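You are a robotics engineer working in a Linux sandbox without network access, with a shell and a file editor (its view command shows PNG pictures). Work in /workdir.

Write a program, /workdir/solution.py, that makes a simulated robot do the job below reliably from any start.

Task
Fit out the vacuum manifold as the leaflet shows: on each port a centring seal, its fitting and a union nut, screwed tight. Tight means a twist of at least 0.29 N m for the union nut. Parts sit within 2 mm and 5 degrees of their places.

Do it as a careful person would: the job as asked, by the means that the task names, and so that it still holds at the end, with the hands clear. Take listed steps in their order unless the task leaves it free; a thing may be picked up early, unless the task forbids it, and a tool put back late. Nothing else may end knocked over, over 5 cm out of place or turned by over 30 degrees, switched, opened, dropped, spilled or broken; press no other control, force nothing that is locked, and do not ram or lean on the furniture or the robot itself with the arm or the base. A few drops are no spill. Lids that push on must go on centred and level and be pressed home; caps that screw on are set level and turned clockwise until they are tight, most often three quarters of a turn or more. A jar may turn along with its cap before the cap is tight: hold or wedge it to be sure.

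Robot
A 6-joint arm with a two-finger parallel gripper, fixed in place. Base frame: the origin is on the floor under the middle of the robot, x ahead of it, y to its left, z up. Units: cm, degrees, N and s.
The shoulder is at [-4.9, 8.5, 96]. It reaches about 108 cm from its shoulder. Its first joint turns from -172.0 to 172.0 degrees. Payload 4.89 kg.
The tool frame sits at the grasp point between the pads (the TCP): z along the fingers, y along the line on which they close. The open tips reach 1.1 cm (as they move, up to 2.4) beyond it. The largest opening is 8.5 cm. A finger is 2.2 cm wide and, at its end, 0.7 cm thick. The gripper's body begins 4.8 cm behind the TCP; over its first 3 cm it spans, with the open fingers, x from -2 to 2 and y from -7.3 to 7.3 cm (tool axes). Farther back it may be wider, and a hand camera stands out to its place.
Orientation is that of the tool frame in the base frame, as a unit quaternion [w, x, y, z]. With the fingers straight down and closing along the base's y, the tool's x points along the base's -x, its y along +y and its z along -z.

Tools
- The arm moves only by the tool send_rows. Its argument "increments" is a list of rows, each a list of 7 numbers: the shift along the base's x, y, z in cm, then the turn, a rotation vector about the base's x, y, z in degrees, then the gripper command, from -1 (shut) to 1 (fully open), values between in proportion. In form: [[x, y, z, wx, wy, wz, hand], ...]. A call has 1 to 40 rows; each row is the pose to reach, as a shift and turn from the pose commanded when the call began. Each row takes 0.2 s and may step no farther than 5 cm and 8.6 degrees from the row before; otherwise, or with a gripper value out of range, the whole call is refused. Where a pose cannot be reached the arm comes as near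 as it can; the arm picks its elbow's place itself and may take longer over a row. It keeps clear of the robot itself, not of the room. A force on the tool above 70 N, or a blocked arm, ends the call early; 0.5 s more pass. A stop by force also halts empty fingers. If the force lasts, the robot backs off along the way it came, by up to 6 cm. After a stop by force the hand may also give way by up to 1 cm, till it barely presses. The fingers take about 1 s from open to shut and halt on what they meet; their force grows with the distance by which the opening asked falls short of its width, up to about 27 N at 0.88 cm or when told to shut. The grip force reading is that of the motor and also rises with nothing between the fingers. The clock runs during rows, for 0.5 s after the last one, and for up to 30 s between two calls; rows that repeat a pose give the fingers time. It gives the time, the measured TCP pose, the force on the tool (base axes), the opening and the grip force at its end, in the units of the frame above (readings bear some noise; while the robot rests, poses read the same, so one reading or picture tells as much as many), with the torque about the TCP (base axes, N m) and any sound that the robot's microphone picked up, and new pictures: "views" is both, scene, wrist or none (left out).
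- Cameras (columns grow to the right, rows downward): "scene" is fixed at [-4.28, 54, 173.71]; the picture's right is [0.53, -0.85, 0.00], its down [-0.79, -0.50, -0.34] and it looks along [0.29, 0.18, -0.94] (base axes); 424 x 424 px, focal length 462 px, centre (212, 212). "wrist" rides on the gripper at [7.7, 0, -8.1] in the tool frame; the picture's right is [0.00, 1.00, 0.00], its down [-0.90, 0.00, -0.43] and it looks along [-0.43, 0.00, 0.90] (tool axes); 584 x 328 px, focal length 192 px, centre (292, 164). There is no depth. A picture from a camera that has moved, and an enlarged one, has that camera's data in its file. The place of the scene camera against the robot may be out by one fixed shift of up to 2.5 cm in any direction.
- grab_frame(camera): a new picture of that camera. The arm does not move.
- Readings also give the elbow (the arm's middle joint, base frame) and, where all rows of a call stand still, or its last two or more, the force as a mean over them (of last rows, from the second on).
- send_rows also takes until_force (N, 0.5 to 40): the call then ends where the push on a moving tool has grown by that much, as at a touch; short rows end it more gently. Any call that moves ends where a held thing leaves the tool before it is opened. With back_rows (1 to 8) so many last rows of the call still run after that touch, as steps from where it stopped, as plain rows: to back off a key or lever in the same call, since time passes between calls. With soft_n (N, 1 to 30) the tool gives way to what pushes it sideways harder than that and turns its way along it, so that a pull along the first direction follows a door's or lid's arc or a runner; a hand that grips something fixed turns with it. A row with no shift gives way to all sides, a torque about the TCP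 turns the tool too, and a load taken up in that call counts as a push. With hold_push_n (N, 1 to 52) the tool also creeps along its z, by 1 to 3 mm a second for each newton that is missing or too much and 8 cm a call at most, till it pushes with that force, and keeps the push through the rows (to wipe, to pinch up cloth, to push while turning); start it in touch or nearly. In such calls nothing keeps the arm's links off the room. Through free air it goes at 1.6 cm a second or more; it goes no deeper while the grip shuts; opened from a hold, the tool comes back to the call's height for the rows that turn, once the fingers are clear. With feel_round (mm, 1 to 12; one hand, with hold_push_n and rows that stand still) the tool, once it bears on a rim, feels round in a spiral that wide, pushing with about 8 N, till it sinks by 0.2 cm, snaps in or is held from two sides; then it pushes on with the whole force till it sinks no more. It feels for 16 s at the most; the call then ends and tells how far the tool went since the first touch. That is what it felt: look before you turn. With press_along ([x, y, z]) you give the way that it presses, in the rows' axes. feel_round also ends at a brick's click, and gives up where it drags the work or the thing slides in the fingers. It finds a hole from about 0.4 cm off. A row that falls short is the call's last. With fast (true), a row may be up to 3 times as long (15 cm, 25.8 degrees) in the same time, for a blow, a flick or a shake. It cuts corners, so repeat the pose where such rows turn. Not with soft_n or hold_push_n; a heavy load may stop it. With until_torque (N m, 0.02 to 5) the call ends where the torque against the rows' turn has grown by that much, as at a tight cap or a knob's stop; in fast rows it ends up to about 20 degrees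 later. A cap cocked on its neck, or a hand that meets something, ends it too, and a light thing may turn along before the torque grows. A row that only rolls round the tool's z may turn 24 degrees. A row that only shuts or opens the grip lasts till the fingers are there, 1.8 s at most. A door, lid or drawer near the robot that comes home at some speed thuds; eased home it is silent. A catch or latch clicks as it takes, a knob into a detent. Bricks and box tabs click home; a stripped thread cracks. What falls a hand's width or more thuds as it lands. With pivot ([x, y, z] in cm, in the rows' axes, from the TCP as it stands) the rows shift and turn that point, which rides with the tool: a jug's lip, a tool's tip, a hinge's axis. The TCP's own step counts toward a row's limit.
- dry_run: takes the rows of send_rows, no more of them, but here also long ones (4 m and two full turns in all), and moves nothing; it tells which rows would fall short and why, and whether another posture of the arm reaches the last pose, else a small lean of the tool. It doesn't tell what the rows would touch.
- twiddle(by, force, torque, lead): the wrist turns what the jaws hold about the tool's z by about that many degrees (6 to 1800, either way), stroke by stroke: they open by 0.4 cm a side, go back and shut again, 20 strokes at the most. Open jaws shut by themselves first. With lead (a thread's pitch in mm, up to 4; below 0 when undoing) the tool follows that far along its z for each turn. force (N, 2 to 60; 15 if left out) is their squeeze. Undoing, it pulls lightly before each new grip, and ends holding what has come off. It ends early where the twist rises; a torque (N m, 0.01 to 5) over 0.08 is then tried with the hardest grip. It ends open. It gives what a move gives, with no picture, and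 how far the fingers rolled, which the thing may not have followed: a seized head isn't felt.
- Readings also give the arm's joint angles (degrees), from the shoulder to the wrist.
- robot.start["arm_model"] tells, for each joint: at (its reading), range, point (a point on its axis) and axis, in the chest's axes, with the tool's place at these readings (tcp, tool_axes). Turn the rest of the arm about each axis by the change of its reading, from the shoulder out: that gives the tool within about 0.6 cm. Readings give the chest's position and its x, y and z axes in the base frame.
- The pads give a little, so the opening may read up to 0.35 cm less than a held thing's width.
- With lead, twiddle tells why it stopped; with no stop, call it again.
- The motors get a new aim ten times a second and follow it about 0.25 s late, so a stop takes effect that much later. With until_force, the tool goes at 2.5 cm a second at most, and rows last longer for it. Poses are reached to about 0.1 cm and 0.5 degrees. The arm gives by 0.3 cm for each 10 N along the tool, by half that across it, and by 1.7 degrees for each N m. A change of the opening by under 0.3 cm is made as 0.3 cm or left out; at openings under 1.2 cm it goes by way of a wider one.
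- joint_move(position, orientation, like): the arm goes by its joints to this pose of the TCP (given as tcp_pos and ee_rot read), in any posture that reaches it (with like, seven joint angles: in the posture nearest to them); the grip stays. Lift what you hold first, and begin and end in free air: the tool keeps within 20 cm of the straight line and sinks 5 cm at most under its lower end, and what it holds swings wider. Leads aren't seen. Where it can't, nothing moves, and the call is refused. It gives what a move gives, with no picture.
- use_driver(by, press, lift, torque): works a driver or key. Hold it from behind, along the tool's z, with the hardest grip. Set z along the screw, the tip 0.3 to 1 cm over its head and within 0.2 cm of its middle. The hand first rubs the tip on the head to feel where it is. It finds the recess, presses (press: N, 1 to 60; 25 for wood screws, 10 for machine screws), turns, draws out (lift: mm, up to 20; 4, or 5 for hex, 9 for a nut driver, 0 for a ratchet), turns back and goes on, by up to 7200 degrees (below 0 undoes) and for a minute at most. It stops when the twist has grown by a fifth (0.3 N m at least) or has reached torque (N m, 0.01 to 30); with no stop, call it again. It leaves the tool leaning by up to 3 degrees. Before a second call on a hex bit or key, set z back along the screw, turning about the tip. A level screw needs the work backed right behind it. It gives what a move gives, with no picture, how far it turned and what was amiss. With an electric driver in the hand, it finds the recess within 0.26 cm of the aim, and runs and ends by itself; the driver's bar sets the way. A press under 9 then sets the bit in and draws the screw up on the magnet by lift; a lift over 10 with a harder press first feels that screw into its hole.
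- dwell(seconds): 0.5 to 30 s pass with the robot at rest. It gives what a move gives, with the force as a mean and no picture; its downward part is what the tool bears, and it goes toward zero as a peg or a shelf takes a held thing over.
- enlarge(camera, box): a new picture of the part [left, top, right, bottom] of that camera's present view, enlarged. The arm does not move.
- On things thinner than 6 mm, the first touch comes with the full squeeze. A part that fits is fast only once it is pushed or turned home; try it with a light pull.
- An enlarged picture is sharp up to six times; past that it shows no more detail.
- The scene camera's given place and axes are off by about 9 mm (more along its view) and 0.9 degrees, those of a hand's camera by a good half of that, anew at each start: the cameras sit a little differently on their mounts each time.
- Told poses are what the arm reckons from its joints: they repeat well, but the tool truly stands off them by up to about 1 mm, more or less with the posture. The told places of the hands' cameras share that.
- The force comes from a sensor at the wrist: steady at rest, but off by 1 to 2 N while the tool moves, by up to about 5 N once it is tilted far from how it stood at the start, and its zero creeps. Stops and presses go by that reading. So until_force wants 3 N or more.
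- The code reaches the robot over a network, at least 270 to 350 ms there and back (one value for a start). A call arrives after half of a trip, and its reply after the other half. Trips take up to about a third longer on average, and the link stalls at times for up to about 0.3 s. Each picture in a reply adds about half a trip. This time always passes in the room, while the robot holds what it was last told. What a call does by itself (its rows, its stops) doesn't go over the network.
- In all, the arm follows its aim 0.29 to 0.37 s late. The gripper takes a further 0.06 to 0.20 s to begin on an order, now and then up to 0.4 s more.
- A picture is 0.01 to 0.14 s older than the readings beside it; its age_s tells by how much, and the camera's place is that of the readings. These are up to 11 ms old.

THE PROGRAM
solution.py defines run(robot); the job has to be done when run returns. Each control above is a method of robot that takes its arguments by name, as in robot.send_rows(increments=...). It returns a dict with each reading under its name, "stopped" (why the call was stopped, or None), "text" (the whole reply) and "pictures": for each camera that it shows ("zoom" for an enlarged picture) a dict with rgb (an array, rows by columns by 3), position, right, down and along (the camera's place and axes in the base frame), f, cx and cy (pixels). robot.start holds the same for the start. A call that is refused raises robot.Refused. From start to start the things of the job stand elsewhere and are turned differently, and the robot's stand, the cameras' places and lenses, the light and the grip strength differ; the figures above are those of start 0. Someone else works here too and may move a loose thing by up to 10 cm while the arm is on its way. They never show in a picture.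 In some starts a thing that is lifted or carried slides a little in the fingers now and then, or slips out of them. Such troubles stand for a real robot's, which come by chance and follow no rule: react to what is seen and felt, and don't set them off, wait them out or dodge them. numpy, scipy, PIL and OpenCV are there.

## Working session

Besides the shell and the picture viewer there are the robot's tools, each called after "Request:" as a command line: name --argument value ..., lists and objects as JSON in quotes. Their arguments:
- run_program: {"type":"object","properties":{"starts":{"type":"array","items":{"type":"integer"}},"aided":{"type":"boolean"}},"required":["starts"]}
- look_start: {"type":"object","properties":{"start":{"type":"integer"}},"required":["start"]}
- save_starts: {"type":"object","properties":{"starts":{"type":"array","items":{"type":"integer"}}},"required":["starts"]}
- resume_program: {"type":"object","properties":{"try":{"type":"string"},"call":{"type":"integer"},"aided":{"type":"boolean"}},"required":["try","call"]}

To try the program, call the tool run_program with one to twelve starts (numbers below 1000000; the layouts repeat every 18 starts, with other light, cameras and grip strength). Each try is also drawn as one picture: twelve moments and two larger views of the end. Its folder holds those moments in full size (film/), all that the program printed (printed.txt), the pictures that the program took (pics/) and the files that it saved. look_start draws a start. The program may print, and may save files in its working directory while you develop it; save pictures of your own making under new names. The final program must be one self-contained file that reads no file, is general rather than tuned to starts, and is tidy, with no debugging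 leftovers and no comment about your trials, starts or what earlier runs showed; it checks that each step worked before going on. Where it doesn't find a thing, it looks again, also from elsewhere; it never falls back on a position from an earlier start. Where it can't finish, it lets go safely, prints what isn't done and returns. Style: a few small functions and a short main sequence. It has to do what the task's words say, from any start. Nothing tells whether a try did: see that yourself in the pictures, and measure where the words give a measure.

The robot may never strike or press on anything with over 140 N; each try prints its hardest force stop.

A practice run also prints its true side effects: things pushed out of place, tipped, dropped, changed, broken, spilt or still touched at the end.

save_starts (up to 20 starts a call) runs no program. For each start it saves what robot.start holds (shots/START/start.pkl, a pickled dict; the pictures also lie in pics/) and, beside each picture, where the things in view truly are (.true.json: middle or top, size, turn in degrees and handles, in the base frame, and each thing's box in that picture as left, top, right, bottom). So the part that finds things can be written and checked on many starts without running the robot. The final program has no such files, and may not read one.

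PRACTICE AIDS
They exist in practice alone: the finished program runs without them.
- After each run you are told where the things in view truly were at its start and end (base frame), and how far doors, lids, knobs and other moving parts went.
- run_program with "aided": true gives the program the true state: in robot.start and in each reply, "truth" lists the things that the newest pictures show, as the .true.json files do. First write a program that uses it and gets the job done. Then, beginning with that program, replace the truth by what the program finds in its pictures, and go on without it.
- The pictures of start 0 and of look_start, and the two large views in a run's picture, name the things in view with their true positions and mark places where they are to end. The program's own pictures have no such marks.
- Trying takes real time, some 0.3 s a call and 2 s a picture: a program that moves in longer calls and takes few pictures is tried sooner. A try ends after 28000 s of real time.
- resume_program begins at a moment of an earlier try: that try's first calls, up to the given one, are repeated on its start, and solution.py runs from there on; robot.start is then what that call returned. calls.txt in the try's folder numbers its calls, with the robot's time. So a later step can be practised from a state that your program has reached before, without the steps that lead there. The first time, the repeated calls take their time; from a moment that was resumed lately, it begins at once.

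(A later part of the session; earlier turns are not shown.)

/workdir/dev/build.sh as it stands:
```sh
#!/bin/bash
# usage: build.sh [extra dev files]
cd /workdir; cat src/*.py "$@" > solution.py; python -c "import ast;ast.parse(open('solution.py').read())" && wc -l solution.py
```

```bash
cd /workdir && cat src/c_arm.py src/d_bench.py
```

```text
# ---------------------------------------------------------------- moving

def posture(stances):
    """The tool's orientation in each (heading, tilt)."""
    return Rotation.from_euler("ZY", np.multiply(stances, (1, -1)) + (0, 180), degrees=True)


def camera_axes(picture):
    return Rotation.from_matrix(np.array([picture[a] for a in ("right", "down", "along")]).T)


def way_between(start, end, grasp, step=4.0, turn=7.5):
    """TCP places and stances on the straight way between two (point, stance) pairs."""
    start, end = np.hstack(start), np.hstack(end)
    shift, swing = np.split(end - start, [3])
    count = np.ceil(max(1, np.linalg.norm(shift) / step, np.linalg.norm(swing) / turn))
    points, stances = np.split(np.linspace(start, end, int(count) + 1), [3], axis=1)
    return points - posture(stances).apply(grasp), stances


class Arm:
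    """The arm with its gripper and its hand camera."""

    def __init__(self, robot):
        self.robot, self.state, self.hand, self.hold = robot, robot.start, 1.0, None
        self.lens = robot.start["pictures"]["wrist"]
        axes = camera_axes(self.lens)
        self.mount = self.rotation().inv() * axes
        self.camera = np.r_[axes.inv().apply(self.lens["position"] - self.place()), 0, 0, 0]

    def rotation(self):
        return Rotation.from_quat(np.roll(self.state["ee_rot"], -1))

    def place(self, grasp=ORIGIN):
        return self.state["tcp_pos"] + self.rotation().apply(grasp)

    def opening(self):
        return self.state["gripper_width"]

    def stance(self):
        _, across, along = self.rotation().as_matrix().T
        rough = self.state["joint angles"][0] - self.state["joint angles"][6]
        heading = rough + (bearing(across) - rough + 90) % 360 - 180
        return np.array([heading, np.degrees(np.arctan2(along @ facing(heading), -along[2]))])

    def send(self, rows, **stops):
        """Run rows; tells whether they ran to their end."""
        rows = [[*map(float, row), self.hand] for row in rows]
        self.state = self.robot.send_rows(increments=rows, **stops)
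        return not self.state["stopped"]

    def follow(self, places, stances, from_here=True, **stops):
        """Run through TCP places and stances; tells whether no wanted stop came in between."""
        turns = posture(stances)
        if from_here:
            places = np.vstack([self.place(), places[1:]])
            turns = Rotation.concatenate([self.rotation(), turns[1:]])
        per_call = min(39, int(170 / max(1, np.abs(np.diff(stances, axis=0)).sum(1).max())))
        for first in range(0, len(places) - 1, per_call):
            later = slice(first + 1, first + 1 + per_call)
            rows = np.hstack([places[later] - places[first],
                              (turns[later] * turns[first].inv()).as_rotvec(degrees=True)])
            if not self.send([*rows, rows[-1]], **stops):
                if stops:
                    return False
                raise Mishap(self.state["stopped"])
        return True

    def move(self, point, stance, grasp=ORIGIN, step=4.0, **stops):
        """Bring the grasp straight to the point."""
        start = self.place(grasp), self.stance()
        return self.follow(*way_between(start, (point, stance), grasp, step), **stops)

    def grip(self, opening):
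        self.hand = float(np.clip(2 * opening / FULL_OPENING - 1, -1, 1))
        self.send([np.zeros(6)])

    def holding(self):
        return self.hold is not None and abs(self.opening() - self.hold.shape.pinch[0]) < 0.45

    def snap(self, point=None, half=None):
        """A picture, enlarged to so many cm round the point, with the TCP's place."""
        if point is None:
            return self.robot.grab_frame(camera="wrist")["pictures"]["wrist"], self.place()
        local = (self.rotation() * self.mount).inv().apply(point - self.place()) - self.camera[:3]
        whole, scale = np.array(self.lens["rgb"].shape[1::-1]), self.lens["f"] / max(local[2], 1)
        size = np.round(whole * np.clip(2 * half * scale / whole[1], 1 / 6, 0.9))
        corner = np.clip(np.round((whole - size) / 2 + scale * local[:2]), 0, whole - size)
        box = [int(edge) for edge in (*corner, *(corner + size))]
        return self.robot.enlarge(camera="wrist", box=box)["pictures"]["zoom"], self.place()

    def view(self, picture, tcp):
        axes = camera_axes(picture)
        return View(picture, tcp + axes.apply(self.camera[:3]),
                    axes * Rotation.from_rotvec(self.camera[3:]))

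    def look(self, point=None, half=None):
        return self.view(*self.snap(point, half))


def wrist_links(places, stances):
    """The direction of the wrist's middle axis, and the inner and outer end of its first axis."""
    along = posture(stances).apply(UP)
    wrist = places - 24.2 * along
    offset = np.arcsin(np.minimum(13.4 / apart(wrist, SHOULDER), 1))
    sideways = facing(bearing(wrist - SHOULDER) - np.degrees(offset) + 90)
    axis = unit(np.cross(along, sideways))
    return axis, wrist - 10 * axis, wrist - 10 * axis - 13.4 * sideways


def reachable(places, stances):
    """Whether the elbow and the wrist's roll allow these TCP places and stances."""
    axis, _, forearm_end = wrist_links(places, stances)
    roll = np.degrees(np.arccos(np.clip((axis * posture(stances).apply((-1, 0, 0))).sum(-1), -1, 1)))
    return (np.linalg.norm(forearm_end - SHOULDER, axis=-1) < 80.5) & (roll < 160)


def finger_reach(opening):
    """How far the fingertips stand out beyond the TCP."""
    return np.interp(opening, (1.5, 3.2, 5.2, 6.4, 8.5), (2.38, 2.29, 2.0, 1.74, 1.03))


def hand_balls(opening):
    """Balls (x, y, z, radius in the tool frame) that enclose the hand."""
    tip, half = finger_reach(opening), opening / 2
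    finger = [(x, half + out, tip - back, radius) for x in (-0.7, 0, 0.7)
              for out, back, radius in ((0.35, 0.45, 0.45), (0.4, 1.3, 0.5), (0.5, 2.3, 0.6))]
    finger += [(0, half + 1.0, tip - 3.8, 1.2), (0, half + 1.6, -3.8, 1.5),
               (0, half + 1.6, -6, 1.6), (0, half + 1.2, -8.2, 1.8), (0, 2, -6.8, 2.2)]
    body = [(0, 0, -12, 4), (0, 0, -18, 4.5), (0, 0, -24, 5.5), (-4.7, 0, -9.9, 2.3),
            (8.3, 0, -9.4, 2.2)]
    return np.vstack([finger, np.multiply(finger, (1, -1, 1, 1)), body])


def gaps(places, stances, balls, columns):
    """Pose by pose, how far the balls and the wrist lie beside and over each column."""
    hands = places[:, None] + balls[:, :3] @ posture(stances).inv().as_matrix()
    wrists = np.linspace(*wrist_links(places, stances)[1:], 3, axis=1)
    for centres in np.hstack([hands, wrists]):
        yield (apart(centres[:, None], columns[:, :3]) - columns[:, 3],
               centres[:, 2:] - columns[:, 2], np.r_[balls[:, 3], 6, 6, 6.5][:, None])


def clearance(*layout):
    """For each pose, the least gap to the columns (x, y, top, radius)."""
    return np.array([(np.where(np.minimum(beside, over) > 0, np.hypot(beside, over),
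                               np.maximum(beside, over)) - radii).min()
                     for beside, over, radii in gaps(*layout)])


def lift_needed(*layout):
    """For each pose, how much higher it must be to pass over the columns near it."""
    return np.array([(radii + 0.6 - over)[beside < radii + 1.5].max()
                     for beside, over, radii in gaps(*layout)])


def pinch_of(shape, tilt, lean):
    """The point in the tool frame by which to take a leaning part, fingertips off the bench."""
    width, height, depth = shape.pinch
    tilt, lean = np.radians((tilt, lean))
    aside = -0.45 * np.sin(tilt + lean)
    room = foot_height(shape, np.cos(lean)) + height * np.cos(lean) - 0.2
    room += aside * np.sin(tilt) - 1.1 * abs(np.sin(tilt))
    return np.array([aside, 0, max(depth, finger_reach(width) - room / np.cos(tilt))])


def axis_in_hand(tilt):
    """In the tool frame, the axis of a part that is upright when the hand has this tilt."""
    return posture((0, tilt)).inv().apply(UP)


def grasp_of(shape, tilt, lean=0):
    return pinch_of(shape, tilt, lean) - shape.pinch[1] * axis_in_hand(tilt + lean)


# ---------------------------------------------------------------- the bench

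class Bench:
    """What is known of the bench: the manifold, the loose parts and all that is in the way."""

    def __init__(self, ports):
        self.ports, self.level = ports, ports[1, 2] - PORT_HEIGHT
        self.heading = (bearing(ports[2] - ports[0]) + 90 + 150) % 360 - 150
        self.stacks, self.loose, self.surveyed = [[], [], []], [], False
        self.walls, self.leaflet, self.rest, self.first_views = [], [], [], None
        self.ends, self.tried_grips = [-70, 70], []
        self.fixed = [(*port, 2.0) for port in ports]
        self.fixed += [(*self.place(x, 0, 5.2), 2.1) for x in range(-14, 15)]
        self.fixed += [(*self.place(x, y, 0.8), 1.7) for x in range(-15, 16, 2) for y in (-3, 3)]

    def place(self, right, back, up=0.0):
        """From the manifold's own axes to the base frame."""
        return (self.ports[1] + np.multiply.outer(right, facing(self.heading - 90))
                + np.multiply.outer(back, facing(self.heading))
                + np.multiply.outer(np.subtract(up, PORT_HEIGHT), UP))

    def right_of(self, points):
        return (points - self.ports[1]) @ facing(self.heading - 90)

    def spans(self, points):
        return (self.ends[0] + 1 < self.right_of(points)) & (self.right_of(points) < self.ends[1] - 1)

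    def parts(self):
        return [*self.loose, *itertools.chain(*self.stacks)]

    def missing(self):
        """The shapes of which fewer are known than the job takes."""
        return [shape for shape in (SEAL, *FITTINGS, NUT)
                if sum(part.shape is shape for part in self.parts()) < 3 - 2 * (shape in FITTINGS)]

    def strays(self):
        """The loose parts that do not stand upright on the bench."""
        return [part for part in self.loose
                if not is_upright(part, 10) or part.foot[2] > self.level + 4]

    def steps_left(self):
        """The shapes still to be mounted, each with its port's number, in the leaflet's order."""
        return [(shape, number) for layer, shapes in enumerate(((SEAL,) * 3, FITTINGS, (NUT,) * 3))
                for number, shape in enumerate(shapes) if len(self.stacks[number]) <= layer]

    def seated(self, shape, number):
        """A part of this shape as it finally sits on that port."""
        return Part(shape, self.ports[number] + (shape.seat - THREAD_LENGTH * (shape is NUT)) * UP)

    def columns(self, but=None, walls=True):
        """All that is in the way, as upright columns (x, y, top, radius)."""
        parts = [(x, y, z + radius * np.hypot(*part.axis[:2]), radius)
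                 for part in self.parts() if part is not but for x, y, z, radius in balls_of([part])]
        return np.array(self.fixed + self.leaflet + self.rest + parts + self.walls * walls)

    def explains(self, view, points):
        """Whether what the view shows at these points is a known part, a port or the leaflet."""
        balls = balls_of(self.parts() + [Part(PORT, port) for port in self.ports]) + self.leaflet
        return view.screened(points, np.array(balls) + (0, 0, 0, 0.5))

    def note_rest(self, views):
        """The seal rest is whatever looks blue and is nothing else."""
        self.rest = []
        for view, tile in zip(views, TILES):
            cells = self.place(*(tile + lattice(np.arange(-14, 14, 0.6), np.arange(-12, 12, 0.6))).T,
                               REST_HEIGHT)
            cells = cells[view.warmth(cells)[0] < -0.08]
            self.rest += [(*cell, 0.4) for cell in cells[~self.explains(view, cells)]]

    def note_walls(self, view):
        """Find the bench's ends: a grey wall may stand right at one, furniture a little beyond."""
        for index, side in enumerate((-1, 1)):
            out, back = np.meshgrid(np.arange(20, 70, 0.5), np.arange(-12, 5))
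            warmth = np.median(view.warmth(self.place(side * out, back)), axis=0)
            drop = warmth[:-4] - warmth[4:]
            for step in np.flatnonzero(np.abs(drop) > 0.1)[:1]:
                self.ends[index] = side * out[0, step + 4]
                wall = out[0, step + 4] + (0 if drop[step] > 0 else FURNITURE_GAP)
                self.walls.append((*self.place(side * (wall + 1000), 0, 200), 1000))

    def note_leaflet(self, view):
        """Find the leaflet's foot as the best edge between white paper and bench."""
        def on_leaflet(right, up, turn):
            back = np.where(up > 0, 0.53 * up, up)
            return (np.multiply.outer(right, facing(self.heading - 90 + turn))
                    + np.multiply.outer(back, facing(self.heading + turn))
                    + np.multiply.outer(np.maximum(up, 0), UP))

        paper = lattice((-20.3, -19, -14, -7, 0, 7, 14, 19, 20.3), (0.6, 1.5, 3))
        around = np.vstack([lattice((-20, -14, -7, 0, 7, 14, 20), (-0.6, -2)),
                            lattice((-23, -21.7, 21.7, 23), (0.6, 1.5, 3))])
        feet = self.place(*lattice(np.arange(-25, 25), np.arange(4, 28, 0.5)).T)

        def contrast(turn):
            bright = [view.sample(view.tone[..., 2], feet[:, None] + on_leaflet(*points.T, turn))
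                      for points in (paper, around)]
            return bright[0].mean(1) - bright[1].mean(1)

        turn = max(range(-24, 25, 2), key=lambda turn: contrast(turn).max())
        sheet = on_leaflet(*lattice(np.linspace(-20.5, 20.5, 22), np.arange(1.5, 28, 2)).T, turn)
        self.leaflet = [(*top, 1.1) for top in feet[contrast(turn).argmax()] + sheet]


def arched(places, stances, balls, columns, step):
    """The same way, raised into one arch over the columns, from its start to its end."""
    heights = places[:, 2] + lift_needed(places, stances, balls, columns)
    heights[[0, -1]] = np.maximum(heights[[0, -1]], places[[0, -1], 2])
    heights = np.minimum(np.maximum.accumulate(heights), np.maximum.accumulate(heights[::-1])[::-1])
    index = np.arange(len(heights))
    heights = (heights - step * np.maximum(np.abs(index - index[:, None]) - 1, 0)).max(1)
    arch = list(zip(np.c_[places[:, :2], heights], stances))
    ways = [way_between((places[0], stances[0]), arch[0], ORIGIN, step), zip(*arch),
            way_between(arch[-1], (places[-1], stances[-1]), ORIGIN, step)]
    return [np.vstack(pieces) for pieces in zip(*ways)]


def routes(bench, start, end):
    """Ways between two (point, stance) pairs: straight, by an open place, or round the manifold."""
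    hub = bench.place(0, -14, 10)
    yield start, end
    yield start, (hub, start[1]), (hub, end[1]), end
    for back in (-9, 9):
        first, last = ((bench.place(np.clip(bench.right_of(point), -20, 20), back), stance)
                       for point, stance in (start, end))
        yield start, last, end
        yield start, first, last, end


def travel(arm, bench, point, stance, grasp=ORIGIN):
    """Cross the bench to the point: low with a part in the hand, else well above it all."""
    balls, columns = hand_balls(arm.opening()), bench.columns(walls=False)
    step, floor = (2.0, 0.2) if arm.hold else (3.0, 8.0)
    if arm.hold:
        held = Part(arm.hold.shape, arm.hold.grasp, axis_in_hand(arm.hold.tilt))
        balls = np.vstack([balls, balls_of([held])])
        columns[:, 2] += sag_of(held.shape)
    columns = np.vstack([columns, (*point[:2], bench.level + floor, 500)])
    options = []
    for route in routes(bench, (arm.place(grasp), arm.stance()), (point, stance)):
        legs = [way_between(*leg, grasp, step) for leg in zip(route, route[1:])]
        way = arched(*map(np.vstack, zip(*legs)), balls, columns, step)
        room = np.minimum(clearance(*way, balls, bench.columns()), 0.3) - 5 * ~reachable(*way)
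        climb = np.maximum(way[0][:, 2] - way[0][0, 2], 0)
        options.append((way, np.sum(room - 0.31 - (climb / 100) ** 2)))
        if not arm.hold and room.min() > 0:
            break
    arm.follow(*max(options, key=score_of)[0])


def hover(arm, bench, point, height, turn=0):
    """Bring the hand over the point, or as near to that as is safe and within reach."""
    stances = np.tile((bench.heading + turn, 0), (40, 1))
    places = np.linspace(point + height * UP + 2 * facing(stances[0, 0]), bench.place(0, -14, 30), 40)
    room = clearance(places, stances, hand_balls(FULL_OPENING), bench.columns())
    travel(arm, bench, places[(reachable(places, stances) & (room > 2)).argmax()], stances[0])


def find_ports(arm):
    """Look over the bench, first where the scene camera is aimed, till the manifold shows."""
    scene = arm.robot.start["pictures"]["scene"]
    aim = scene["position"] + scene["along"] * (BENCH_GUESS - scene["position"][2]) / scene["along"][2]
    arm.move(np.r_[arm.place()[:2], BENCH_GUESS + 34], arm.stance())
    for out, aside in lattice((68, 58, 76), (0, -15, 15)):
        heading = bearing(aim) + aside
        arm.move(out * facing(heading) + (BENCH_GUESS + 34) * UP, (heading, 0))
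        view = arm.look()
        ports = spot_ports(view, out * facing(heading) + (BENCH_GUESS + PORT_HEIGHT) * UP)
        if ports is not None:
            scale = 2 * PORT_SPACING / apart(ports[0], ports[2])
            return view.position + scale * (ports - view.position)
    raise Failure("the manifold was not found")


def row_of_ports(pose):
    return pose[:3] + np.outer((-1, 0, 1), PORT_SPACING * facing(pose[3]))


def feel_port(arm, port):
    """The height of a port's face, found by a light touch with the fingertips."""
    stance = arm.stance()
    arm.grip(3.0)
    arm.move(port + 3.2 * UP, stance)
    if arm.move(port + 1.4 * UP, stance, step=0.07, until_force=3):
        raise Failure("the port is not where it was seen")
    height = arm.place()[2] - finger_reach(3.0)
    arm.move(port + 7 * UP, stance)
    arm.grip(FULL_OPENING)
    return height


def calibrate(arm, ports):
    """See the ports from several stances; solve for their places and the camera's mount."""
    rough, snaps, felt = Bench(ports), [], []
    for aside, tilt, height in ((0, 0, 21), (70, 0, 9), (-70, 0, 9), (0, LEAN, 7), (0, 0, 7)):
        heading = rough.heading + aside
        arm.move(ports[1] + height * UP - 0.2 * tilt * facing(heading), (heading, tilt))
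        snaps += [(index, *arm.snap(port, 4.5)) for index, port in enumerate(ports)]

    def misses(unknown):
        places, turn = row_of_ports(unknown[6:]), Rotation.from_rotvec(unknown[3:6])
        seen = [camera_axes(picture).inv().apply(places[index] - tcp) - unknown[:3]
                for index, picture, tcp in snaps]
        return np.r_[np.cross(seen, turn.apply(rays)).ravel(), 5 * (unknown[8] - np.array(felt))]

    unknown = np.r_[arm.camera, ports[1], rough.heading - 90]
    for spread in (2.0, 0.5):
        rays = []
        for index, *snap in snaps:
            view = arm.view(*snap)
            port, _ = free_fit(view, spot(view, PORT, row_of_ports(unknown[6:])[index], spread)[0])
            rays.append(unit((port.foot - view.position) @ view.axes))
        unknown = least_squares(misses, unknown, loss="soft_l1", f_scale=0.03).x
        arm.camera = unknown[:6]
        if np.median(np.abs(misses(unknown))) > 0.1:
            raise Failure("the views of the ports do not agree")
        felt = felt or [feel_port(arm, unknown[6:9])]
    return row_of_ports(unknown[6:])


def study_bench(arm):
    bench = Bench(calibrate(arm, find_ports(arm)))
    arm.move(bench.place(0, 0, 34), (bench.heading, 0))
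    view = arm.look()
    bench.note_walls(view)
    bench.note_leaflet(view)
    return bench


def add_match(bench, view, part, score):
    if score > GOOD_MATCH and part.shape in bench.missing() and not any(
            np.linalg.norm(middle_of(part) - middle_of(other)) < 1.5 for other in bench.loose):
        bench.loose.append(settled(view, part, score, bench.level))


def check_ports(arm, bench):
    """Note what really sits on each unfinished port; gives the views of them by number."""
    hover(arm, bench, bench.ports[1], 13)
    arm.grip(FULL_OPENING)
    views = {number: arm.look(port + 3 * UP, 6) for number, port in enumerate(bench.ports)
             if len(bench.stacks[number]) < 3}
    for number, view in views.items():
        stack = [bench.seated(shape, number) for shape in (SEAL, FITTINGS[number])]
        del stack[len(bench.stacks[number]) + 1:]
        while stack and not is_seated(view, stack[-1]):
            stack.pop()
        bench.stacks[number] = stack
    return views


def scan_tile(arm, bench, centre, turn):
    """Note the parts that stand on this stretch of the bench; gives the view of it."""
    hover(arm, bench, centre, 26, turn)
    view = arm.look(centre, 18)
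    hints = [hint for shape in bench.missing() for hint in zip(*ring_peaks(
        view, shape, centre + REST_HEIGHT / 2 * (shape is SEAL) * UP, 21, 4, 0.33))]
    for place, _ in sorted(hints, key=score_of, reverse=True):
        place = np.r_[place[:2], bench.level]
        if bench.missing() and apart(place, centre) < 21 and not bench.explains(view, place + UP):
            close = arm.look(place + 2 * UP, 5.5)
            add_match(bench, close, *match_standing(close, (SEAL, *FITTINGS, NUT), place))
    return view


def changed_places(bench, views):
    """The places where something unknown has turned up since the first look, likeliest first."""
    hints = []
    for view, first, tile in zip(views, bench.first_views, TILES):
        grid = flat_grid(bench.place(*tile, 1), 20, 0.25)
        change = np.log((view.sample(view.tone, grid) + 1) / (first.sample(first.tone, grid) + 1))
        fresh = (np.abs(change - np.median(change)).max(2) > 0.12) | (view is first)
        fresh[fresh] = bench.spans(grid[fresh]) & ~bench.explains(view, grid[fresh])
        edges = fresh * np.linalg.norm(view.sample(view.edges, grid), axis=2)
        hints += zip(*peaks(grid, cv2.GaussianBlur(edges, (0, 0), 4), 0.03, 4))
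    places = [place - UP for place, _ in sorted(hints, key=score_of, reverse=True)]
    return [place for index, place in enumerate(places)
            if all(apart(place, other) > 2.5 for other in places[:index])]


def searches(arm, bench, port_views, views, turn):
    """Look for a missing part on the ports and wherever the bench has changed; yields matches."""
    across = np.arange(-2, 2.1, 0.2)
    for number, view in port_views.items():
        middles = bench.ports[number] + lattice(across, across, np.arange(0.5, 9, 1.2))
        for shape in ((SEAL, FITTINGS[number]), (), (NUT,))[len(bench.stacks[number])]:
            if shape in bench.missing():
                yield view, *match_leaning(view, shape, middles, 40)
    for place in changed_places(bench, views)[:6]:
        hover(arm, bench, place, 20, turn)
        view = arm.look(place + UP, 6.5)
        middles = flat_grid(place + 1.5 * UP, 3, 0.2).reshape(-1, 3)
        for shape in bench.missing():
            if shape is not SEAL:
                yield view, *match_lying(view, shape, place)
            if shape not in FITTINGS:
                yield view, *match_leaning(view, shape, middles, 90 if shape is SEAL else 45)


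def look_around(arm, bench, turn):
    """Take stock of the ports and the bench, and search for any part that has fallen."""
    bench.loose, doubtful = [], []
    port_views = check_ports(arm, bench) if bench.first_views else {}
    views = [scan_tile(arm, bench, bench.place(*tile), turn) for tile in TILES]
    bench.first_views = bench.first_views or views
    matches = searches(arm, bench, port_views, views, turn)
    while bench.missing() and (match := next(matches, None)):
        if match[2] > SURE_MATCH:
            add_match(bench, *match)
        doubtful.append(match)
    for match in sorted(doubtful, key=lambda match: -match[2]):
        add_match(bench, *match)
    bench.note_rest(views)


def survey(arm, bench):
    for turn in (0, 35, -35):
        look_around(arm, bench, turn)
        if bench.strays() or not bench.missing():
            bench.surveyed = True
            return
    raise Failure(f"a {bench.missing()[0].name} is nowhere to be seen")
```

```bash
cd /workdir && cat src/e_job.py; cat dev/harness.py dev/drop.py dev/n.sh
```

```text
# ---------------------------------------------------------------- the job

def way_to_rest(upright):
    """For a part that is upright at this tilt: the tilt to put it down with, and its lean then."""
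    for lean in (0, 95, -95, 180):
        tilt = np.clip(wrapped(upright - lean), *TILT_LIMITS)
        if abs(wrapped(upright - lean) - tilt) < 15:
            break
    return tilt, lean


def as_gripped(part, heading):
    """The part as the fingers meet it: a lying one taken by its ends counts as an upright block."""
    if abs(part.axis @ facing(heading + 90)) < 0.9:
        return part
    length = height_of(part.shape)
    half = foot_height(part.shape, part.axis[2]) + length / 2 * part.axis[2]
    block = part.shape._replace(body=((0, 2 * half, length / 2),), rings=(), pinch=(length, half, 0))
    return Part(block, middle_of(part) - half * UP)


def grip_merit(bench, columns, part, stance):
    """High for a grip that leaves the hand room and gets the part upright; -inf if it won't do."""
    (heading, tilt), gripped = stance, as_gripped(part, stance[0])
    across = abs(part.axis @ facing(heading + 90))
    askew = across if gripped is part else np.sqrt(1 - across ** 2)
    width, lean = gripped.shape.pinch[0], lean_of(gripped.axis, heading)
    pinch = pinch_of(gripped.shape, tilt, lean)
    place, stances = pinch_point(gripped) - posture([stance]).apply(pinch), stance[None]
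    if (askew > 0.3 or pinch[2] > finger_reach(width) - 0.15
            or not (reachable(place, stances) and reachable(place + 12 * UP, stances))):
        return -np.inf
    room = clearance(place, stances, hand_balls(min(width + FINGER_GAP, FULL_OPENING)), columns)[0]
    lean_after = way_to_rest(tilt + lean)[1] if gripped is part else 100
    repeats = sum(apart(foot, part.foot) < 1.5 and np.linalg.norm(stance - earlier) < 30
                  for foot, earlier in bench.tried_grips)
    return (min(room, 1 + room / 2, 2, 8 * room) - 0.003 * abs(heading - bearing(part.foot))
            - 0.02 * abs(tilt) - 5 * askew - 0.03 * abs(lean_after) - 3 * repeats)


def best_grip(bench, parts, tilts):
    options = []
    for part in parts:
        columns = bench.columns(but=part)
        options += [((part, stance), grip_merit(bench, columns, part, stance))
                    for stance in lattice(bearing(part.foot) + np.arange(-170, 171, 5), tilts)]
    best, merit = max(options, key=score_of)
    if merit == -np.inf:
        raise Failure(f"the {parts[0].shape.name} is out of reach")
    return best


def confirm(arm, bench, part):
    """Look at the part from close by; gives its exact pose."""
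    view = arm.look(middle_of(part), 5.5)
    guesses = [spot(view, part.shape, part.foot, 1)[0] if is_upright(part) else part]
    if part.shape is NUT and abs(part.axis[2]) < 0.5:
        guesses.append(turned_to(part, -part.axis))
    seen, score = max((free_fit(view, guess) for guess in guesses), key=score_of)
    note("confirm", part.shape.name, middle_of(seen) - middle_of(part), seen.axis, score)
    if score < FAIR_MATCH + 0.1 or abs(seen.axis @ part.axis) < 0.93:
        raise Mishap(f"the {part.shape.name} is no longer where it was")
    return settled(view, seen, score, bench.level)


def fetch(arm, bench, parts, tilts):
    """Take one of these parts."""
    part, stance = best_grip(bench, parts, tilts)
    (heading, tilt), gripped = stance, as_gripped(part, stance[0])
    pinch = pinch_of(gripped.shape, tilt, lean_of(gripped.axis, heading))
    bench.tried_grips.append((part.foot, stance))
    arm.grip(gripped.shape.pinch[0] + FINGER_GAP)
    travel(arm, bench, pinch_point(gripped) + (height_of(gripped.shape) + 2) * UP, stance, pinch)
    gripped = as_gripped(confirm(arm, bench, part), heading)
    shape, point, lean = gripped.shape, pinch_point(gripped), lean_of(gripped.axis, heading)
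    pinch = pinch_of(shape, tilt, lean)
    arm.move(np.r_[point[:2], arm.place(pinch)[2]], stance, pinch)
    if not arm.move(point, stance, pinch, step=0.5, until_force=5):
        if arm.place(pinch)[2] > point[2] + 0.5:
            raise Mishap(f"the hand met something on its way to the {shape.name}")
        arm.move(arm.place() + 0.1 * UP, stance)
    pinch = arm.rotation().inv().apply(point - arm.place()) * (1, 0, 1)
    arm.hold = Hold(shape, pinch - shape.pinch[1] * axis_in_hand(tilt + lean), tilt + lean)
    arm.grip(0)
    if not arm.holding():
        raise Mishap(f"the fingers missed the {shape.name}")
    bench.loose = [other for other in bench.loose if other is not part]
    bench.tried_grips.pop()


def has_slid(arm, most_turn=4.5, most_shift=0.25):
    """Look whether the held part has moved in the fingers; if so, note how it sits now."""
    (shape, grasp, tilt), tool = arm.hold, arm.rotation()
    if not arm.holding():
        raise Mishap(f"the {shape.name} slipped out of the fingers")
    expected = Part(shape, arm.place(grasp), tool.apply(axis_in_hand(tilt)))
    view = arm.look(middle_of(expected), 5)
    pad, steps = tool.apply(np.eye(3)[::2]), np.arange(-1.8, 1.9, 0.15)
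    elsewhere, _ = best_pose(view, shape, middle_of(expected) + lattice(steps, steps) @ pad,
                             [tool.apply(axis_in_hand(tilt + turn)) for turn in range(-45, 46, 5)], 0.08)
    near, far = (fit(view, guess, pad, np.cross(tool.apply((0, 1, 0)), guess.axis)[None])
                 for guess in (expected, elsewhere))
    seen, score = far if far[1] > near[1] + 0.07 else near
    note("held", shape.name, middle_of(seen) - middle_of(expected), np.degrees(np.arccos(min(1, seen.axis @ expected.axis))), near[1], far[1])
    if score > FAIR_MATCH:
        x, _, z = tool.inv().apply(seen.axis)
        turn = wrapped(np.degrees(np.arctan2(-x, -z)) - tilt)
        shift, sight = middle_of(seen) - middle_of(expected), unit(middle_of(seen) - view.position)
        shift -= 0.65 * (shift @ sight) * sight  # a picture tells little of depth
        if abs(turn) < most_turn and np.linalg.norm(shift) < most_shift:
            return False
        arm.hold = Hold(shape, tool.inv().apply(seen.foot - arm.place()), tilt + turn)
    return True


def let_go(arm):
    """Open the fingers and lift them clear."""
    arm.hold = None
    arm.grip(arm.opening() + FINGER_GAP + 0.1)
    arm.move(arm.place() + 5 * UP, arm.stance())


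def free_spot(bench, shape, grasp, tilt, lean):
    """A roomy place in front of the manifold, and the stance, to put a part down."""
    right, back, aside = lattice(range(-30, 31, 3), (-19, -16, -13, -10), range(-160, 161, 20)).T
    feet = bench.place(right, back, foot_height(shape, np.cos(np.radians(lean))))
    stances = np.c_[bearing(feet) + aside, np.full_like(aside, tilt)]
    places = feet - posture(stances).apply(grasp)
    balls = np.vstack([hand_balls(shape.pinch[0] + FINGER_GAP) + (0, 0, 0, 2), (*grasp, 7)])
    top_away = np.sin(np.radians(lean)) * np.cos(np.radians(aside))
    merit = (np.minimum(clearance(places, stances, balls, bench.columns()), 0) - top_away
             - 0.002 * np.abs(aside) - 0.01 * np.abs(right)
             - 20 * ~(reachable(places, stances) & reachable(places + 14 * UP, stances)))
    return feet[merit.argmax()], stances[merit.argmax()]


def put_down(arm, bench):
    """Put the held part on the bench, upright if the hand can tilt so far."""
    bench.surveyed = False
    for _ in range(3):
        shape, grasp, upright = arm.hold
        foot, stance = free_spot(bench, shape, grasp, *way_to_rest(upright))
        note("put down", shape.name, foot, stance, upright)
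        travel(arm, bench, foot + 2.5 * UP, stance, grasp)
        if not shape.rings or not has_slid(arm, 13, 0.8):
            break
    arm.move(foot - 1.5 * UP, stance, grasp, step=0.15, until_force=4)
    let_go(arm)


def set_on(arm, bench, number, heading):
    """Lower the held part onto the port till it sits."""
    (shape, grasp, tilt), port = arm.hold, bench.ports[number]
    seat, stance = port + shape.seat * UP, (heading, tilt)
    top = max((z for _, _, z, _ in balls_of(bench.stacks[number])), default=port[2])
    above = np.r_[port[:2], top + 1.2 + sag_of(shape)]
    travel(arm, bench, above, stance, grasp)
    for nudge in (ORIGIN, *0.12 * facing(heading + np.array([0, 180, 90, 270]))):
        arm.move(above + nudge, stance, grasp)
        if has_slid(arm):
            raise Mishap(f"the {shape.name} slid in the fingers")
        if arm.move(seat + nudge + 1.1 * UP, stance, grasp, step=0.4, until_force=4):
            arm.move(seat + nudge - 0.5 * UP, stance, grasp, step=0.1, until_force=4)
        gap = arm.place(grasp)[2] - seat[2]
        note("gap", shape.name, arm.place(grasp) - seat, arm.state["wrist_force"])
        if has_slid(arm) or gap < -0.3:
            raise Mishap(f"the {shape.name} does not sit as it should")
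        if gap < 0.28:
            return
    raise Mishap(f"the {shape.name} does not go onto its port")


def stroke_range(bench, port, tilt):
    """The first and last heading of the longest free clockwise turn of a nut on the port."""
    stances = lattice(bench.heading + np.arange(60, -181, -10), [tilt])
    places = port + (NUT.seat - THREAD_LENGTH) * UP - posture(stances).apply(grasp_of(NUT, tilt))
    columns = bench.columns()
    room = clearance(places, stances, hand_balls(NUT.pinch[0] + FINGER_GAP),
                     columns[apart(columns[:, :3], port) > 4])
    free = (room > 0.8) & reachable(places, stances) & reachable(places + 12 * UP, stances)
    runs = [list(run) for fine, run in itertools.groupby(range(len(free)), free.__getitem__) if fine]
    longest = max(runs, key=len, default=[])
    if len(longest) < 5:
        raise Failure("there is no room to turn the nut")
    return stances[longest[0], 0], stances[longest[-1], 0]


def twist_on(arm, axis):
    """The torque that the wrist reads about the upright through the given point."""
    lever = (arm.place() - axis) / 100
    return arm.state["moment"][2] + np.cross(lever, arm.state["wrist_force"])[2]


def wrench(arm, foot, heading, tilt, grasp, idle):
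    """Turn on in small steps; tells whether the nut stands up to the twist that is needed."""
    twists = []
    for now in heading - 1.5 * np.arange(16):
        arm.follow(*way_between((foot, (now, tilt)), (foot, (now - 1.5, tilt)), grasp), False)
        twists.append(twist_on(arm, foot) - idle)
        if twists[-1] > TWIST_AIMED or sum(twist > TWIST_NEEDED for twist in twists) >= 3:
            note("twists", np.array(twists))
            return True
    note("twists", np.array(twists))
    return False


def screw_down(arm, port, first, last):
    """Turn the held nut clockwise, stroke by stroke, till it is tight."""
    (_, grasp, tilt), arm.hold = arm.hold, None
    whole, turned, stiff = 360 * THREAD_LENGTH / PITCH, 0, False

    def foot(angle):
        return port + (NUT.seat - min(angle, whole) * PITCH / 360) * UP

    while turned < whole + 500:
        if stiff and wrench(arm, foot(turned), first, tilt, grasp, idle):
            return
        quick = np.clip(whole - 25 - turned, 0, first - last)
        now, stiff = arm.stance()[0] if stiff else first, False
        for end, turn in ((first - quick, 7.5), (last, 1.0)):
            if now - end > 1 and not stiff:
                ends = [(foot(turned + first - heading), (heading, tilt)) for heading in (now, end)]
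                stiff = not arm.follow(*way_between(*ends, grasp, turn=turn), False, until_torque=0.25)
                now = end
        turned += first - arm.stance()[0]
        note("stroke", turned, stiff, arm.state["moment"], arm.state["wrist_force"], arm.state["gripper_width"])
        arm.grip(NUT.pinch[0] + FINGER_GAP)
        grasp = grasp_of(NUT, tilt)
        arm.move(foot(turned), (first, tilt), grasp)
        arm.move(foot(turned), (first, tilt), grasp)
        idle = twist_on(arm, port)
        arm.grip(0)
        if abs(arm.opening() - NUT.pinch[0]) > 0.45:
            raise Mishap("the nut is not on its port")
    raise Failure("the nut does not get tight")


def mount(arm, bench, shape, number):
    """Fetch one part, put it on its port for good, and see that it sits there."""
    port = bench.ports[number]
    tilts = (0,) if shape is SEAL else (LEAN,) if (shape, number) == (NUT, 0) else (0, LEAN)
    fetch(arm, bench, [part for part in bench.loose if part.shape is shape], tilts)
    if shape is NUT:
        first, last = stroke_range(bench, port, arm.hold.tilt)
        note("range", first, last, arm.hold.tilt)
        set_on(arm, bench, number, first)
        screw_down(arm, port, first, last)
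    else:
        set_on(arm, bench, number, bench.heading)
    let_go(arm)
    part = bench.seated(shape, number)
    if not is_seated(arm.look(middle_of(part), 5), part):
        raise (Failure if shape is NUT else Mishap)(f"the {shape.name} is not properly seated")
    bench.stacks[number].append(part)


def fit_out(arm, bench):
    """Do whatever comes next, and take stock anew after each mishap."""
    for _ in range(MOST_STEPS):
        try:
            if arm.hold:
                put_down(arm, bench)
            elif not bench.surveyed:
                survey(arm, bench)
            elif bench.strays():
                fetch(arm, bench, bench.strays(), (-55, -25, 0, 40))
            elif bench.steps_left():
                mount(arm, bench, *bench.steps_left()[0])
            else:
                return
        except Mishap as mishap:
            print(f"Taking stock again: {mishap}.")
            bench.surveyed = False
            if not arm.holding():
                let_go(arm)
    raise Failure("too much went wrong")


def withdraw(arm, bench):
    """Put down what is still held and bring the hand clear."""
    try:
        if arm.holding():
            put_down(arm, bench)
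        elif arm.hand < 0 and arm.state["grip_force"] > 10:
            let_go(arm)
        arm.move(np.r_[arm.place()[:2], BENCH_GUESS + 30], arm.stance())
    except Mishap as mishap:
        print(f"The hand stops short: {mishap}.")


def run(robot):
    arm, bench = Arm(robot), None
    try:
        bench = study_bench(arm)
        fit_out(arm, bench)
        print("The manifold is fitted out.")
    except (Failure, Mishap, robot.Refused) as failure:
        left = [f"{shape.name} on port {number + 1}" for shape, number in bench.steps_left()] if bench else ["all"]
        print(f"Stopped, as {failure}. Not done: {', '.join(left)}.")
    withdraw(arm, bench)


# ================================================================ development harness
import pickle as _pk, traceback as _tb, inspect as _insp
np.set_printoptions(precision=2, suppress=True, linewidth=200)
LOG, TRUTH, _ARM = [], {}, []
_NAMES = {s.name: s for s in (SEAL, GAUGE, NOZZLE, VALVE, NUT)}


def note(*a):
    with open("notes.txt", "a") as f:
        _print(f"[{_ARM[0].state['t']:.0f} c{_ARM[0].robot.calls}]", *[np.round(x, 2) if isinstance(x, (float, np.floating)) else x for x in a], file=f)


_print = print
def print(*a):
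    note("PRINT", *a)
    if not str(a[0]).startswith("Taking"): _print(*a)


class _Spy:
    def __init__(s, robot):
        s.r, s.start, s.Refused, s.calls, s.truth = robot, robot.start, robot.Refused, 0, robot.start.get("truth", [])
        s.trace = []; s.all = {}
    def __getattr__(s, name):
        def call(**kw):
            r = getattr(s.r, name)(**kw); s.calls += 1
            s.truth = r.get("truth", s.truth)
            if name in ("enlarge", "grab_frame"):
                if _insp.stack(0)[4].function == "check_ports": s.all = {}
                s.all.update({(t["name"], *np.round(np.array(t["centre"]) / 3)): t for t in s.truth if t["name"] in _NAMES})
            s.trace.append((s.calls, name, r.get("t"), r.get("tcp_pos"), r.get("ee_rot"), r.get("gripper_width"), r.get("stopped"), r.get("sound"), r.get("truth")))
            if r.get("sound"): note("SOUND", r["sound"])
            if r.get("stopped") and "asked" not in r["stopped"]: note("STOP", r["stopped"])
            return r
        return call


def true_foot(t):
    return np.array([*t["centre"][:2], t["foot_top_z"][0]])


def nearest_truth(arm, shape, point):
    T = [t for t in arm.robot.truth if t["name"] == shape.name]
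    return min(T, key=lambda t: np.linalg.norm(true_foot(t) - point), default=None)


_snap = Arm.snap
def _snap_logged(self, point=None, half=None):
    picture, tcp = _snap(self, point, half)
    tag = [f.function for f in _insp.stack(0)[1:4] if f.function not in ("look", "<listcomp>")][0]
    LOG.append(dict(picture=dict(picture), tcp=tcp, tag=tag, point=point, half=half, camera=self.camera.copy(), truth=self.robot.truth,
                    state={k: v for k, v in self.state.items() if k not in ("pictures", "text", "truth")}, call=self.robot.calls, hold=self.hold and (self.hold.shape.name, self.hold.grasp, self.hold.tilt)))
    return picture, tcp
Arm.snap = _snap_logged
EXTRA = {}

_init = Arm.__init__
def _init_logged(self, robot):
    _ARM.append(self); _init(self, robot)
Arm.__init__ = _init_logged

_study = study_bench
def study_bench(arm):
    bench = _study(arm); EXTRA["ports"] = bench.ports; EXTRA["fixed"] = np.array(bench.fixed); EXTRA["walls"] = bench.walls; EXTRA["leaflet"] = np.array(bench.leaflet)
    note("ports", bench.ports[1], bench.heading, "camera", arm.camera[:3], np.degrees(arm.camera[3:]))
    return bench

_best = best_grip
def best_grip(bench, parts, tilts):
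    part, stance = _best(bench, parts, tilts)
    g = as_gripped(part, stance[0]); pinch = pinch_of(g.shape, stance[1], lean_of(g.axis, stance[0]))
    room = clearance((pinch_point(g) - posture(stance).apply(pinch))[None], stance[None], hand_balls(g.shape.pinch[0] + FINGER_GAP), bench.columns(but=part))
    note("grip" if len(tilts) < 4 else "GRIP", part.shape.name, part.foot, "" if g is part else "endwise", stance, "room", room)
    return part, stance

_feel = feel_port
def feel_port(arm, port):
    z = _feel(arm, port); note("felt", z, "seen", port[2]); return z

_add = add_match
def add_match(bench, view, p, score):
    n = len(bench.loose); _add(bench, view, p, score); added = len(bench.loose) > n
    if added: p = bench.loose[-1]
    if (added and (not is_upright(p) or score < 0.85 or p.foot[2] > 76)) or (not added and score > 0.6 and p.shape in bench.missing() and all(apart(p.foot, q.foot) > 1.5 for q in bench.loose)):
        note("match", "added" if added else "no", p.shape.name, middle_of(p), p.axis, score, "pic", view.index)

_view = Arm.view
def _view_indexed(self, picture, tcp):
    v = _view(self, picture, tcp); v.index = len(LOG) - 1; return v
Arm.view = _view_indexed

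_around = look_around
def look_around(arm, bench, turn):
    n = len(LOG); _around(arm, bench, turn)
    note("survey", turn, "loose", len(bench.loose), "stacks", [len(s) for s in bench.stacks], "missing", [s.name for s in bench.missing()], "rest", len(bench.rest), "pics", len(LOG) - n)
    for t in arm.robot.all.values():
        if t["tilt"] > 5 and t["tilt"] < 175: note("  true tilted", t["name"], t["centre"], t["tilt"])

_seated = is_seated
def is_seated(view, part):
    seen, score = free_fit(view, part); ok = _seated(view, part)
    note("seated", part.shape.name, ok, seen.foot - part.foot, np.degrees(np.arccos(min(1, seen.axis[2]))), score)
    return ok

_run = run
def run(robot):
    spy = _Spy(robot)
    try:
        _run(spy)
    except Exception:
        _tb.print_exc(); print(_tb.format_exc())
    finally:
        _pk.dump(dict(log=LOG, trace=spy.trace, extra=EXTRA), open("log.pkl", "wb"))


# ---- development only: let go of carried parts on purpose
_DROP = dict(rng=None, left=None, count=0)
DROP_P, DROP_MAX = 0.3, 2
_fetch = fetch
def fetch(arm, bench, parts, tilts):
    _fetch(arm, bench, parts, tilts)
    if _DROP["rng"] is None:
        _DROP["rng"] = np.random.default_rng(int(arm.robot.start["pictures"]["wrist"]["rgb"].sum()))
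    r = _DROP["rng"]
    _DROP["left"] = int(r.integers(3, 18)) if r.random() < (0.1 if parts[0].shape is SEAL else 0.45) and _DROP["count"] < DROP_MAX and len(tilts) < 4 else None

_send = Arm.send
def _send_drop(self, rows, **stops):
    if self.hold is None or _DROP["left"] is None:
        return _send(self, rows, **stops)
    k = _DROP["left"]
    if k >= len(rows):
        _DROP["left"] -= len(rows)
        return _send(self, rows, **stops)
    _DROP["left"] = None; _DROP["count"] += 1
    wide = 2 * (self.opening() + 1.2) / FULL_OPENING - 1
    rows = list(rows[:k + 2]); rows += [rows[-1]] * 3
    note("INJECT drop", self.hold.shape.name, self.place(self.hold.grasp) + rows[k][:3])
    self.state = self.robot.send_rows(increments=[[*map(float, row), self.hand if i < k else wide] for i, row in enumerate(rows)])
    self.hand = wide
    raise Mishap("injected drop")
Arm.send = _send_drop
MOST_STEPS = 45
#!/bin/bash
# short digest of notes: n.sh run
for d in /workdir/runs/$1*; do echo "== $(basename $d)"; grep -E "INJECT|PRINT|survey|tilted|match|put down|STOP|SOUND|False|GRIP" $d/notes.txt | grep -vE "injected drop|stroke|true tilted|seated (centring )?seal False|seated (blue|nozz|hose|red)" | sed -e 's/  */ /g; s/\[ /[/g; s/ \]/]/g; s/centring //; s/union //; s/ vent//; s/ head//; s/hose //; s/Taking stock again: //; s/; the commanded pose is now the measured one//' | sed -e "s#missing \[\] ##; s# rest [0-9]* pics [0-9]*##" | cut -c1-120; done
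```

```bash
cd /workdir && cp -r src dev/src_v3 && dev/build.sh dev/harness.py dev/drop.py && ls runs | tail -3
```

```text
1320 solution.py
021_start54
021_start55
021_start56
```

Request:
run_program --starts '[49,57,58,59,60,61]' --aided true

```text
start 49: the program ran to its end; ended at 1244 s after 535 calls; force stops 0; side effects: none; picture: runs/022_start49/film.png
truly, at the start (base frame, cm): centring seal middle [4.8, 52.1, 75.7], turned -9.0 degrees; blue gauge head middle [-30.1, 71.5, 77.7], turned 166.0 degrees; centring seal middle [11.2, 51.1, 75.7], turned -9.0 degrees; hose nozzle middle [-15.4, 51.9, 76.7], turned -105.0 degrees; centring seal middle [17.6, 50.0, 75.7], turned -9.0 degrees; red vent valve middle [-38.6, 72.9, 76.8], turned -98.0 degrees; union nut middle [29.8, 82.3, 75.2], turned 135.0 degrees; union nut middle [-2.6, 74.1, 75.2], turned 154.0 degrees; union nut middle [29.4, 67.2, 75.2], turned 142.0 degrees; seal rest middle [11.2, 51.1, 74.6], turned -9.0 degrees
truly, at the end (base frame, cm): blue gauge head middle [-7.0, 67.1, 86.9], turned 153.0 degrees; hose nozzle middle [3.0, 67.0, 85.9], turned -114.0 degrees; red vent valve middle [13.0, 67.1, 86.0], turned -52.0 degrees; union nut middle [3.0, 67.0, 82.8], turned 36.0 degrees; union nut middle [13.0, 67.0, 82.8], turned 28.0 degrees; union nut middle [-7.0, 67.0, 82.8], turned 47.0 degrees; seal rest middle [11.2, 51.1, 74.6], turned -9.0 degrees; leaflet middle [-9.0, 91.8, 87.3], turned -7.0 degrees
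The manifold is fitted out.

start 57: the program ran to its end; ended at 1036 s after 465 calls; force stops 0; side effects: none; picture: runs/022_start57/film.png
truly, at the start (base frame, cm): centring seal middle [7.2, 53.0, 75.7], turned 22.0 degrees; blue gauge head middle [-10.4, 60.8, 77.7], turned -25.0 degrees; centring seal middle [13.2, 55.4, 75.7], turned 22.0 degrees; hose nozzle middle [-10.7, 53.7, 76.7], turned -137.0 degrees; centring seal middle [19.2, 57.8, 75.7], turned 22.0 degrees; red vent valve middle [11.8, 45.3, 76.8], turned -42.0 degrees; union nut middle [37.6, 56.1, 75.2], turned 82.0 degrees; union nut middle [29.0, 50.3, 75.2], turned 50.0 degrees; union nut middle [36.4, 64.9, 75.2], turned 19.0 degrees
truly, at the end (base frame, cm): blue gauge head middle [3.0, 67.0, 86.9], turned -30.0 degrees; hose nozzle middle [13.0, 67.0, 85.9], turned -148.0 degrees; red vent valve middle [22.9, 67.1, 86.0], turned -24.0 degrees; union nut middle [23.0, 67.0, 82.8], turned -17.0 degrees; union nut middle [3.0, 67.0, 82.8], turned -39.0 degrees; union nut middle [13.0, 67.0, 82.8], turned -25.0 degrees; leaflet middle [13.6, 89.0, 87.3], turned -2.0 degrees; seal rest middle [13.1, 43.1, 74.6], turned -43.0 degrees
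The manifold is fitted out.

start 58: the program ran to its end; ended at 1493 s after 744 calls; force stops 0; side effects: none; picture: runs/022_start58/film.png
truly, at the start (base frame, cm): centring seal middle [10.4, 45.2, 75.7], turned 19.0 degrees; blue gauge head middle [-1.1, 42.0, 77.7], turned 173.0 degrees; centring seal middle [16.6, 47.3, 75.7], turned 19.0 degrees; hose nozzle middle [-13.4, 65.8, 76.7], turned 32.0 degrees; centring seal middle [22.7, 49.4, 75.7], turned 19.0 degrees; red vent valve middle [-1.6, 69.5, 76.8], turned 37.0 degrees; union nut middle [28.7, 56.7, 75.2], turned -58.0 degrees; union nut middle [36.7, 82.3, 75.2], turned 96.0 degrees; union nut middle [41.9, 56.5, 75.2], turned 164.0 degrees; seal rest middle [16.6, 47.3, 74.6], turned 19.0 degrees; leaflet middle [3.4, 87.9, 87.3], turned -12.0 degrees
truly, at the end (base frame, cm): centring seal middle [8.0, 62.0, 83.0], turned 76.0 degrees; blue gauge head middle [-2.0, 62.1, 86.9], turned 171.0 degrees; hose nozzle middle [-1.1, 40.4, 75.3], turned -30.0 degrees; centring seal middle [18.0, 62.0, 83.0], turned 95.0 degrees; red vent valve middle [-1.6, 69.5, 76.8], turned 37.0 degrees; union nut middle [28.7, 56.7, 75.2], turned -58.0 degrees; union nut middle [36.7, 82.3, 75.2], turned 96.0 degrees; union nut middle [41.9, 56.5, 75.2], turned 164.0 degrees; leaflet middle [3.4, 87.9, 87.3], turned -12.0 degrees; seal rest middle [16.6, 47.3, 74.6], turned 19.0 degrees
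Stopped, as too much went wrong. Not done: hose nozzle on port 2, red vent valve on port 3, union nut on port 1, union nut on port 2, union nut on port 3.

start 59: the program ran to its end; ended at 610 s after 296 calls; force stops 0; side effects: vm rest on the floor; vm nozzle on the floor; picture: runs/022_start59/film.png
truly, at the start (base frame, cm): centring seal middle [0.0, 56.7, 75.7], turned -2.0 degrees; blue gauge head middle [18.4, 81.7, 77.7], turned -80.0 degrees; centring seal middle [6.5, 56.5, 75.7], turned -2.0 degrees; hose nozzle middle [-12.9, 64.5, 76.7], turned -173.0 degrees; centring seal middle [13.0, 56.3, 75.7], turned -2.0 degrees; red vent valve middle [-4.6, 63.7, 76.8], turned 164.0 degrees; union nut middle [32.0, 58.9, 75.2], turned -57.0 degrees; union nut middle [42.1, 78.8, 75.2], turned -68.0 degrees; union nut middle [42.7, 65.4, 75.2], turned 145.0 degrees; seal rest middle [6.5, 56.5, 74.6], turned -2.0 degrees
truly, at the end (base frame, cm): centring seal middle [23.0, 72.0, 83.0], turned -86.0 degrees; blue gauge head middle [3.0, 72.0, 86.9], turned -68.0 degrees; hose nozzle middle [-23.3, 33.2, 1.3], turned 57.0 degrees; centring seal middle [13.0, 72.0, 83.0], turned 86.0 degrees; red vent valve middle [-4.6, 63.7, 76.8], turned 164.0 degrees; union nut middle [32.0, 58.9, 75.2], turned -57.0 degrees; union nut middle [42.1, 78.8, 75.2], turned -68.0 degrees; union nut middle [42.7, 65.4, 75.2], turned 145.0 degrees
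Stopped, as a hose nozzle is nowhere to be seen. Not done: hose nozzle on port 2, red vent valve on port 3, union nut on port 1, union nut on port 2, union nut on port 3.

start 60: the program ran to its end; ended at 518 s after 254 calls; force stops 0; side effects: vm vent on the floor; picture: runs/022_start60/film.png
truly, at the start (base frame, cm): centring seal middle [20.2, 62.5, 75.7], turned 11.0 degrees; blue gauge head middle [-23.6, 78.4, 77.7], turned 161.0 degrees; centring seal middle [26.6, 63.7, 75.7], turned 11.0 degrees; hose nozzle middle [11.5, 52.3, 76.7], turned 160.0 degrees; centring seal middle [33.0, 65.0, 75.7], turned 11.0 degrees; red vent valve middle [15.3, 83.1, 76.8], turned 124.0 degrees; union nut middle [41.7, 62.1, 75.2], turned 48.0 degrees; union nut middle [23.4, 83.6, 75.2], turned -161.0 degrees; union nut middle [41.4, 74.8, 75.2], turned 178.0 degrees; seal rest middle [26.6, 63.7, 74.6], turned 11.0 degrees
truly, at the end (base frame, cm): 
Stopped, as a red vent valve is nowhere to be seen. Not done: centring seal on port 3, red vent valve on port 3, union nut on port 1, union nut on port 2, union nut on port 3.

start 61: the program ran to its end; ended at 920 s after 410 calls; force stops 0; side effects: none; picture: runs/022_start61/film.png
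truly, at the start (base frame, cm): centring seal middle [39.1, 53.6, 75.7], turned -76.0 degrees; blue gauge head middle [44.9, 34.3, 77.7], turned 43.0 degrees; centring seal middle [40.6, 47.3, 75.7], turned -76.0 degrees; hose nozzle middle [60.9, 61.1, 76.7], turned -87.0 degrees; centring seal middle [42.2, 40.9, 75.7], turned -76.0 degrees; red vent valve middle [36.0, 64.0, 76.8], turned -46.0 degrees; union nut middle [76.0, 35.7, 75.2], turned 169.0 degrees; union nut middle [56.5, 22.5, 75.2], turned -131.0 degrees; union nut middle [64.1, 27.5, 75.2], turned -54.0 degrees
truly, at the end (base frame, cm): blue gauge head middle [49.6, 59.4, 86.9], turned 54.0 degrees; hose nozzle middle [56.6, 52.4, 85.9], turned -88.0 degrees; red vent valve middle [63.6, 45.3, 86.0], turned 9.0 degrees; union nut middle [56.6, 52.3, 82.8], turned 91.0 degrees; union nut middle [49.5, 59.4, 82.8], turned 138.0 degrees; union nut middle [63.6, 45.3, 82.8], turned -151.0 degrees; leaflet middle [75.9, 68.9, 87.3], turned -48.0 degrees; seal rest middle [40.6, 47.3, 74.6], turned -76.0 degrees
The manifold is fitted out.
```

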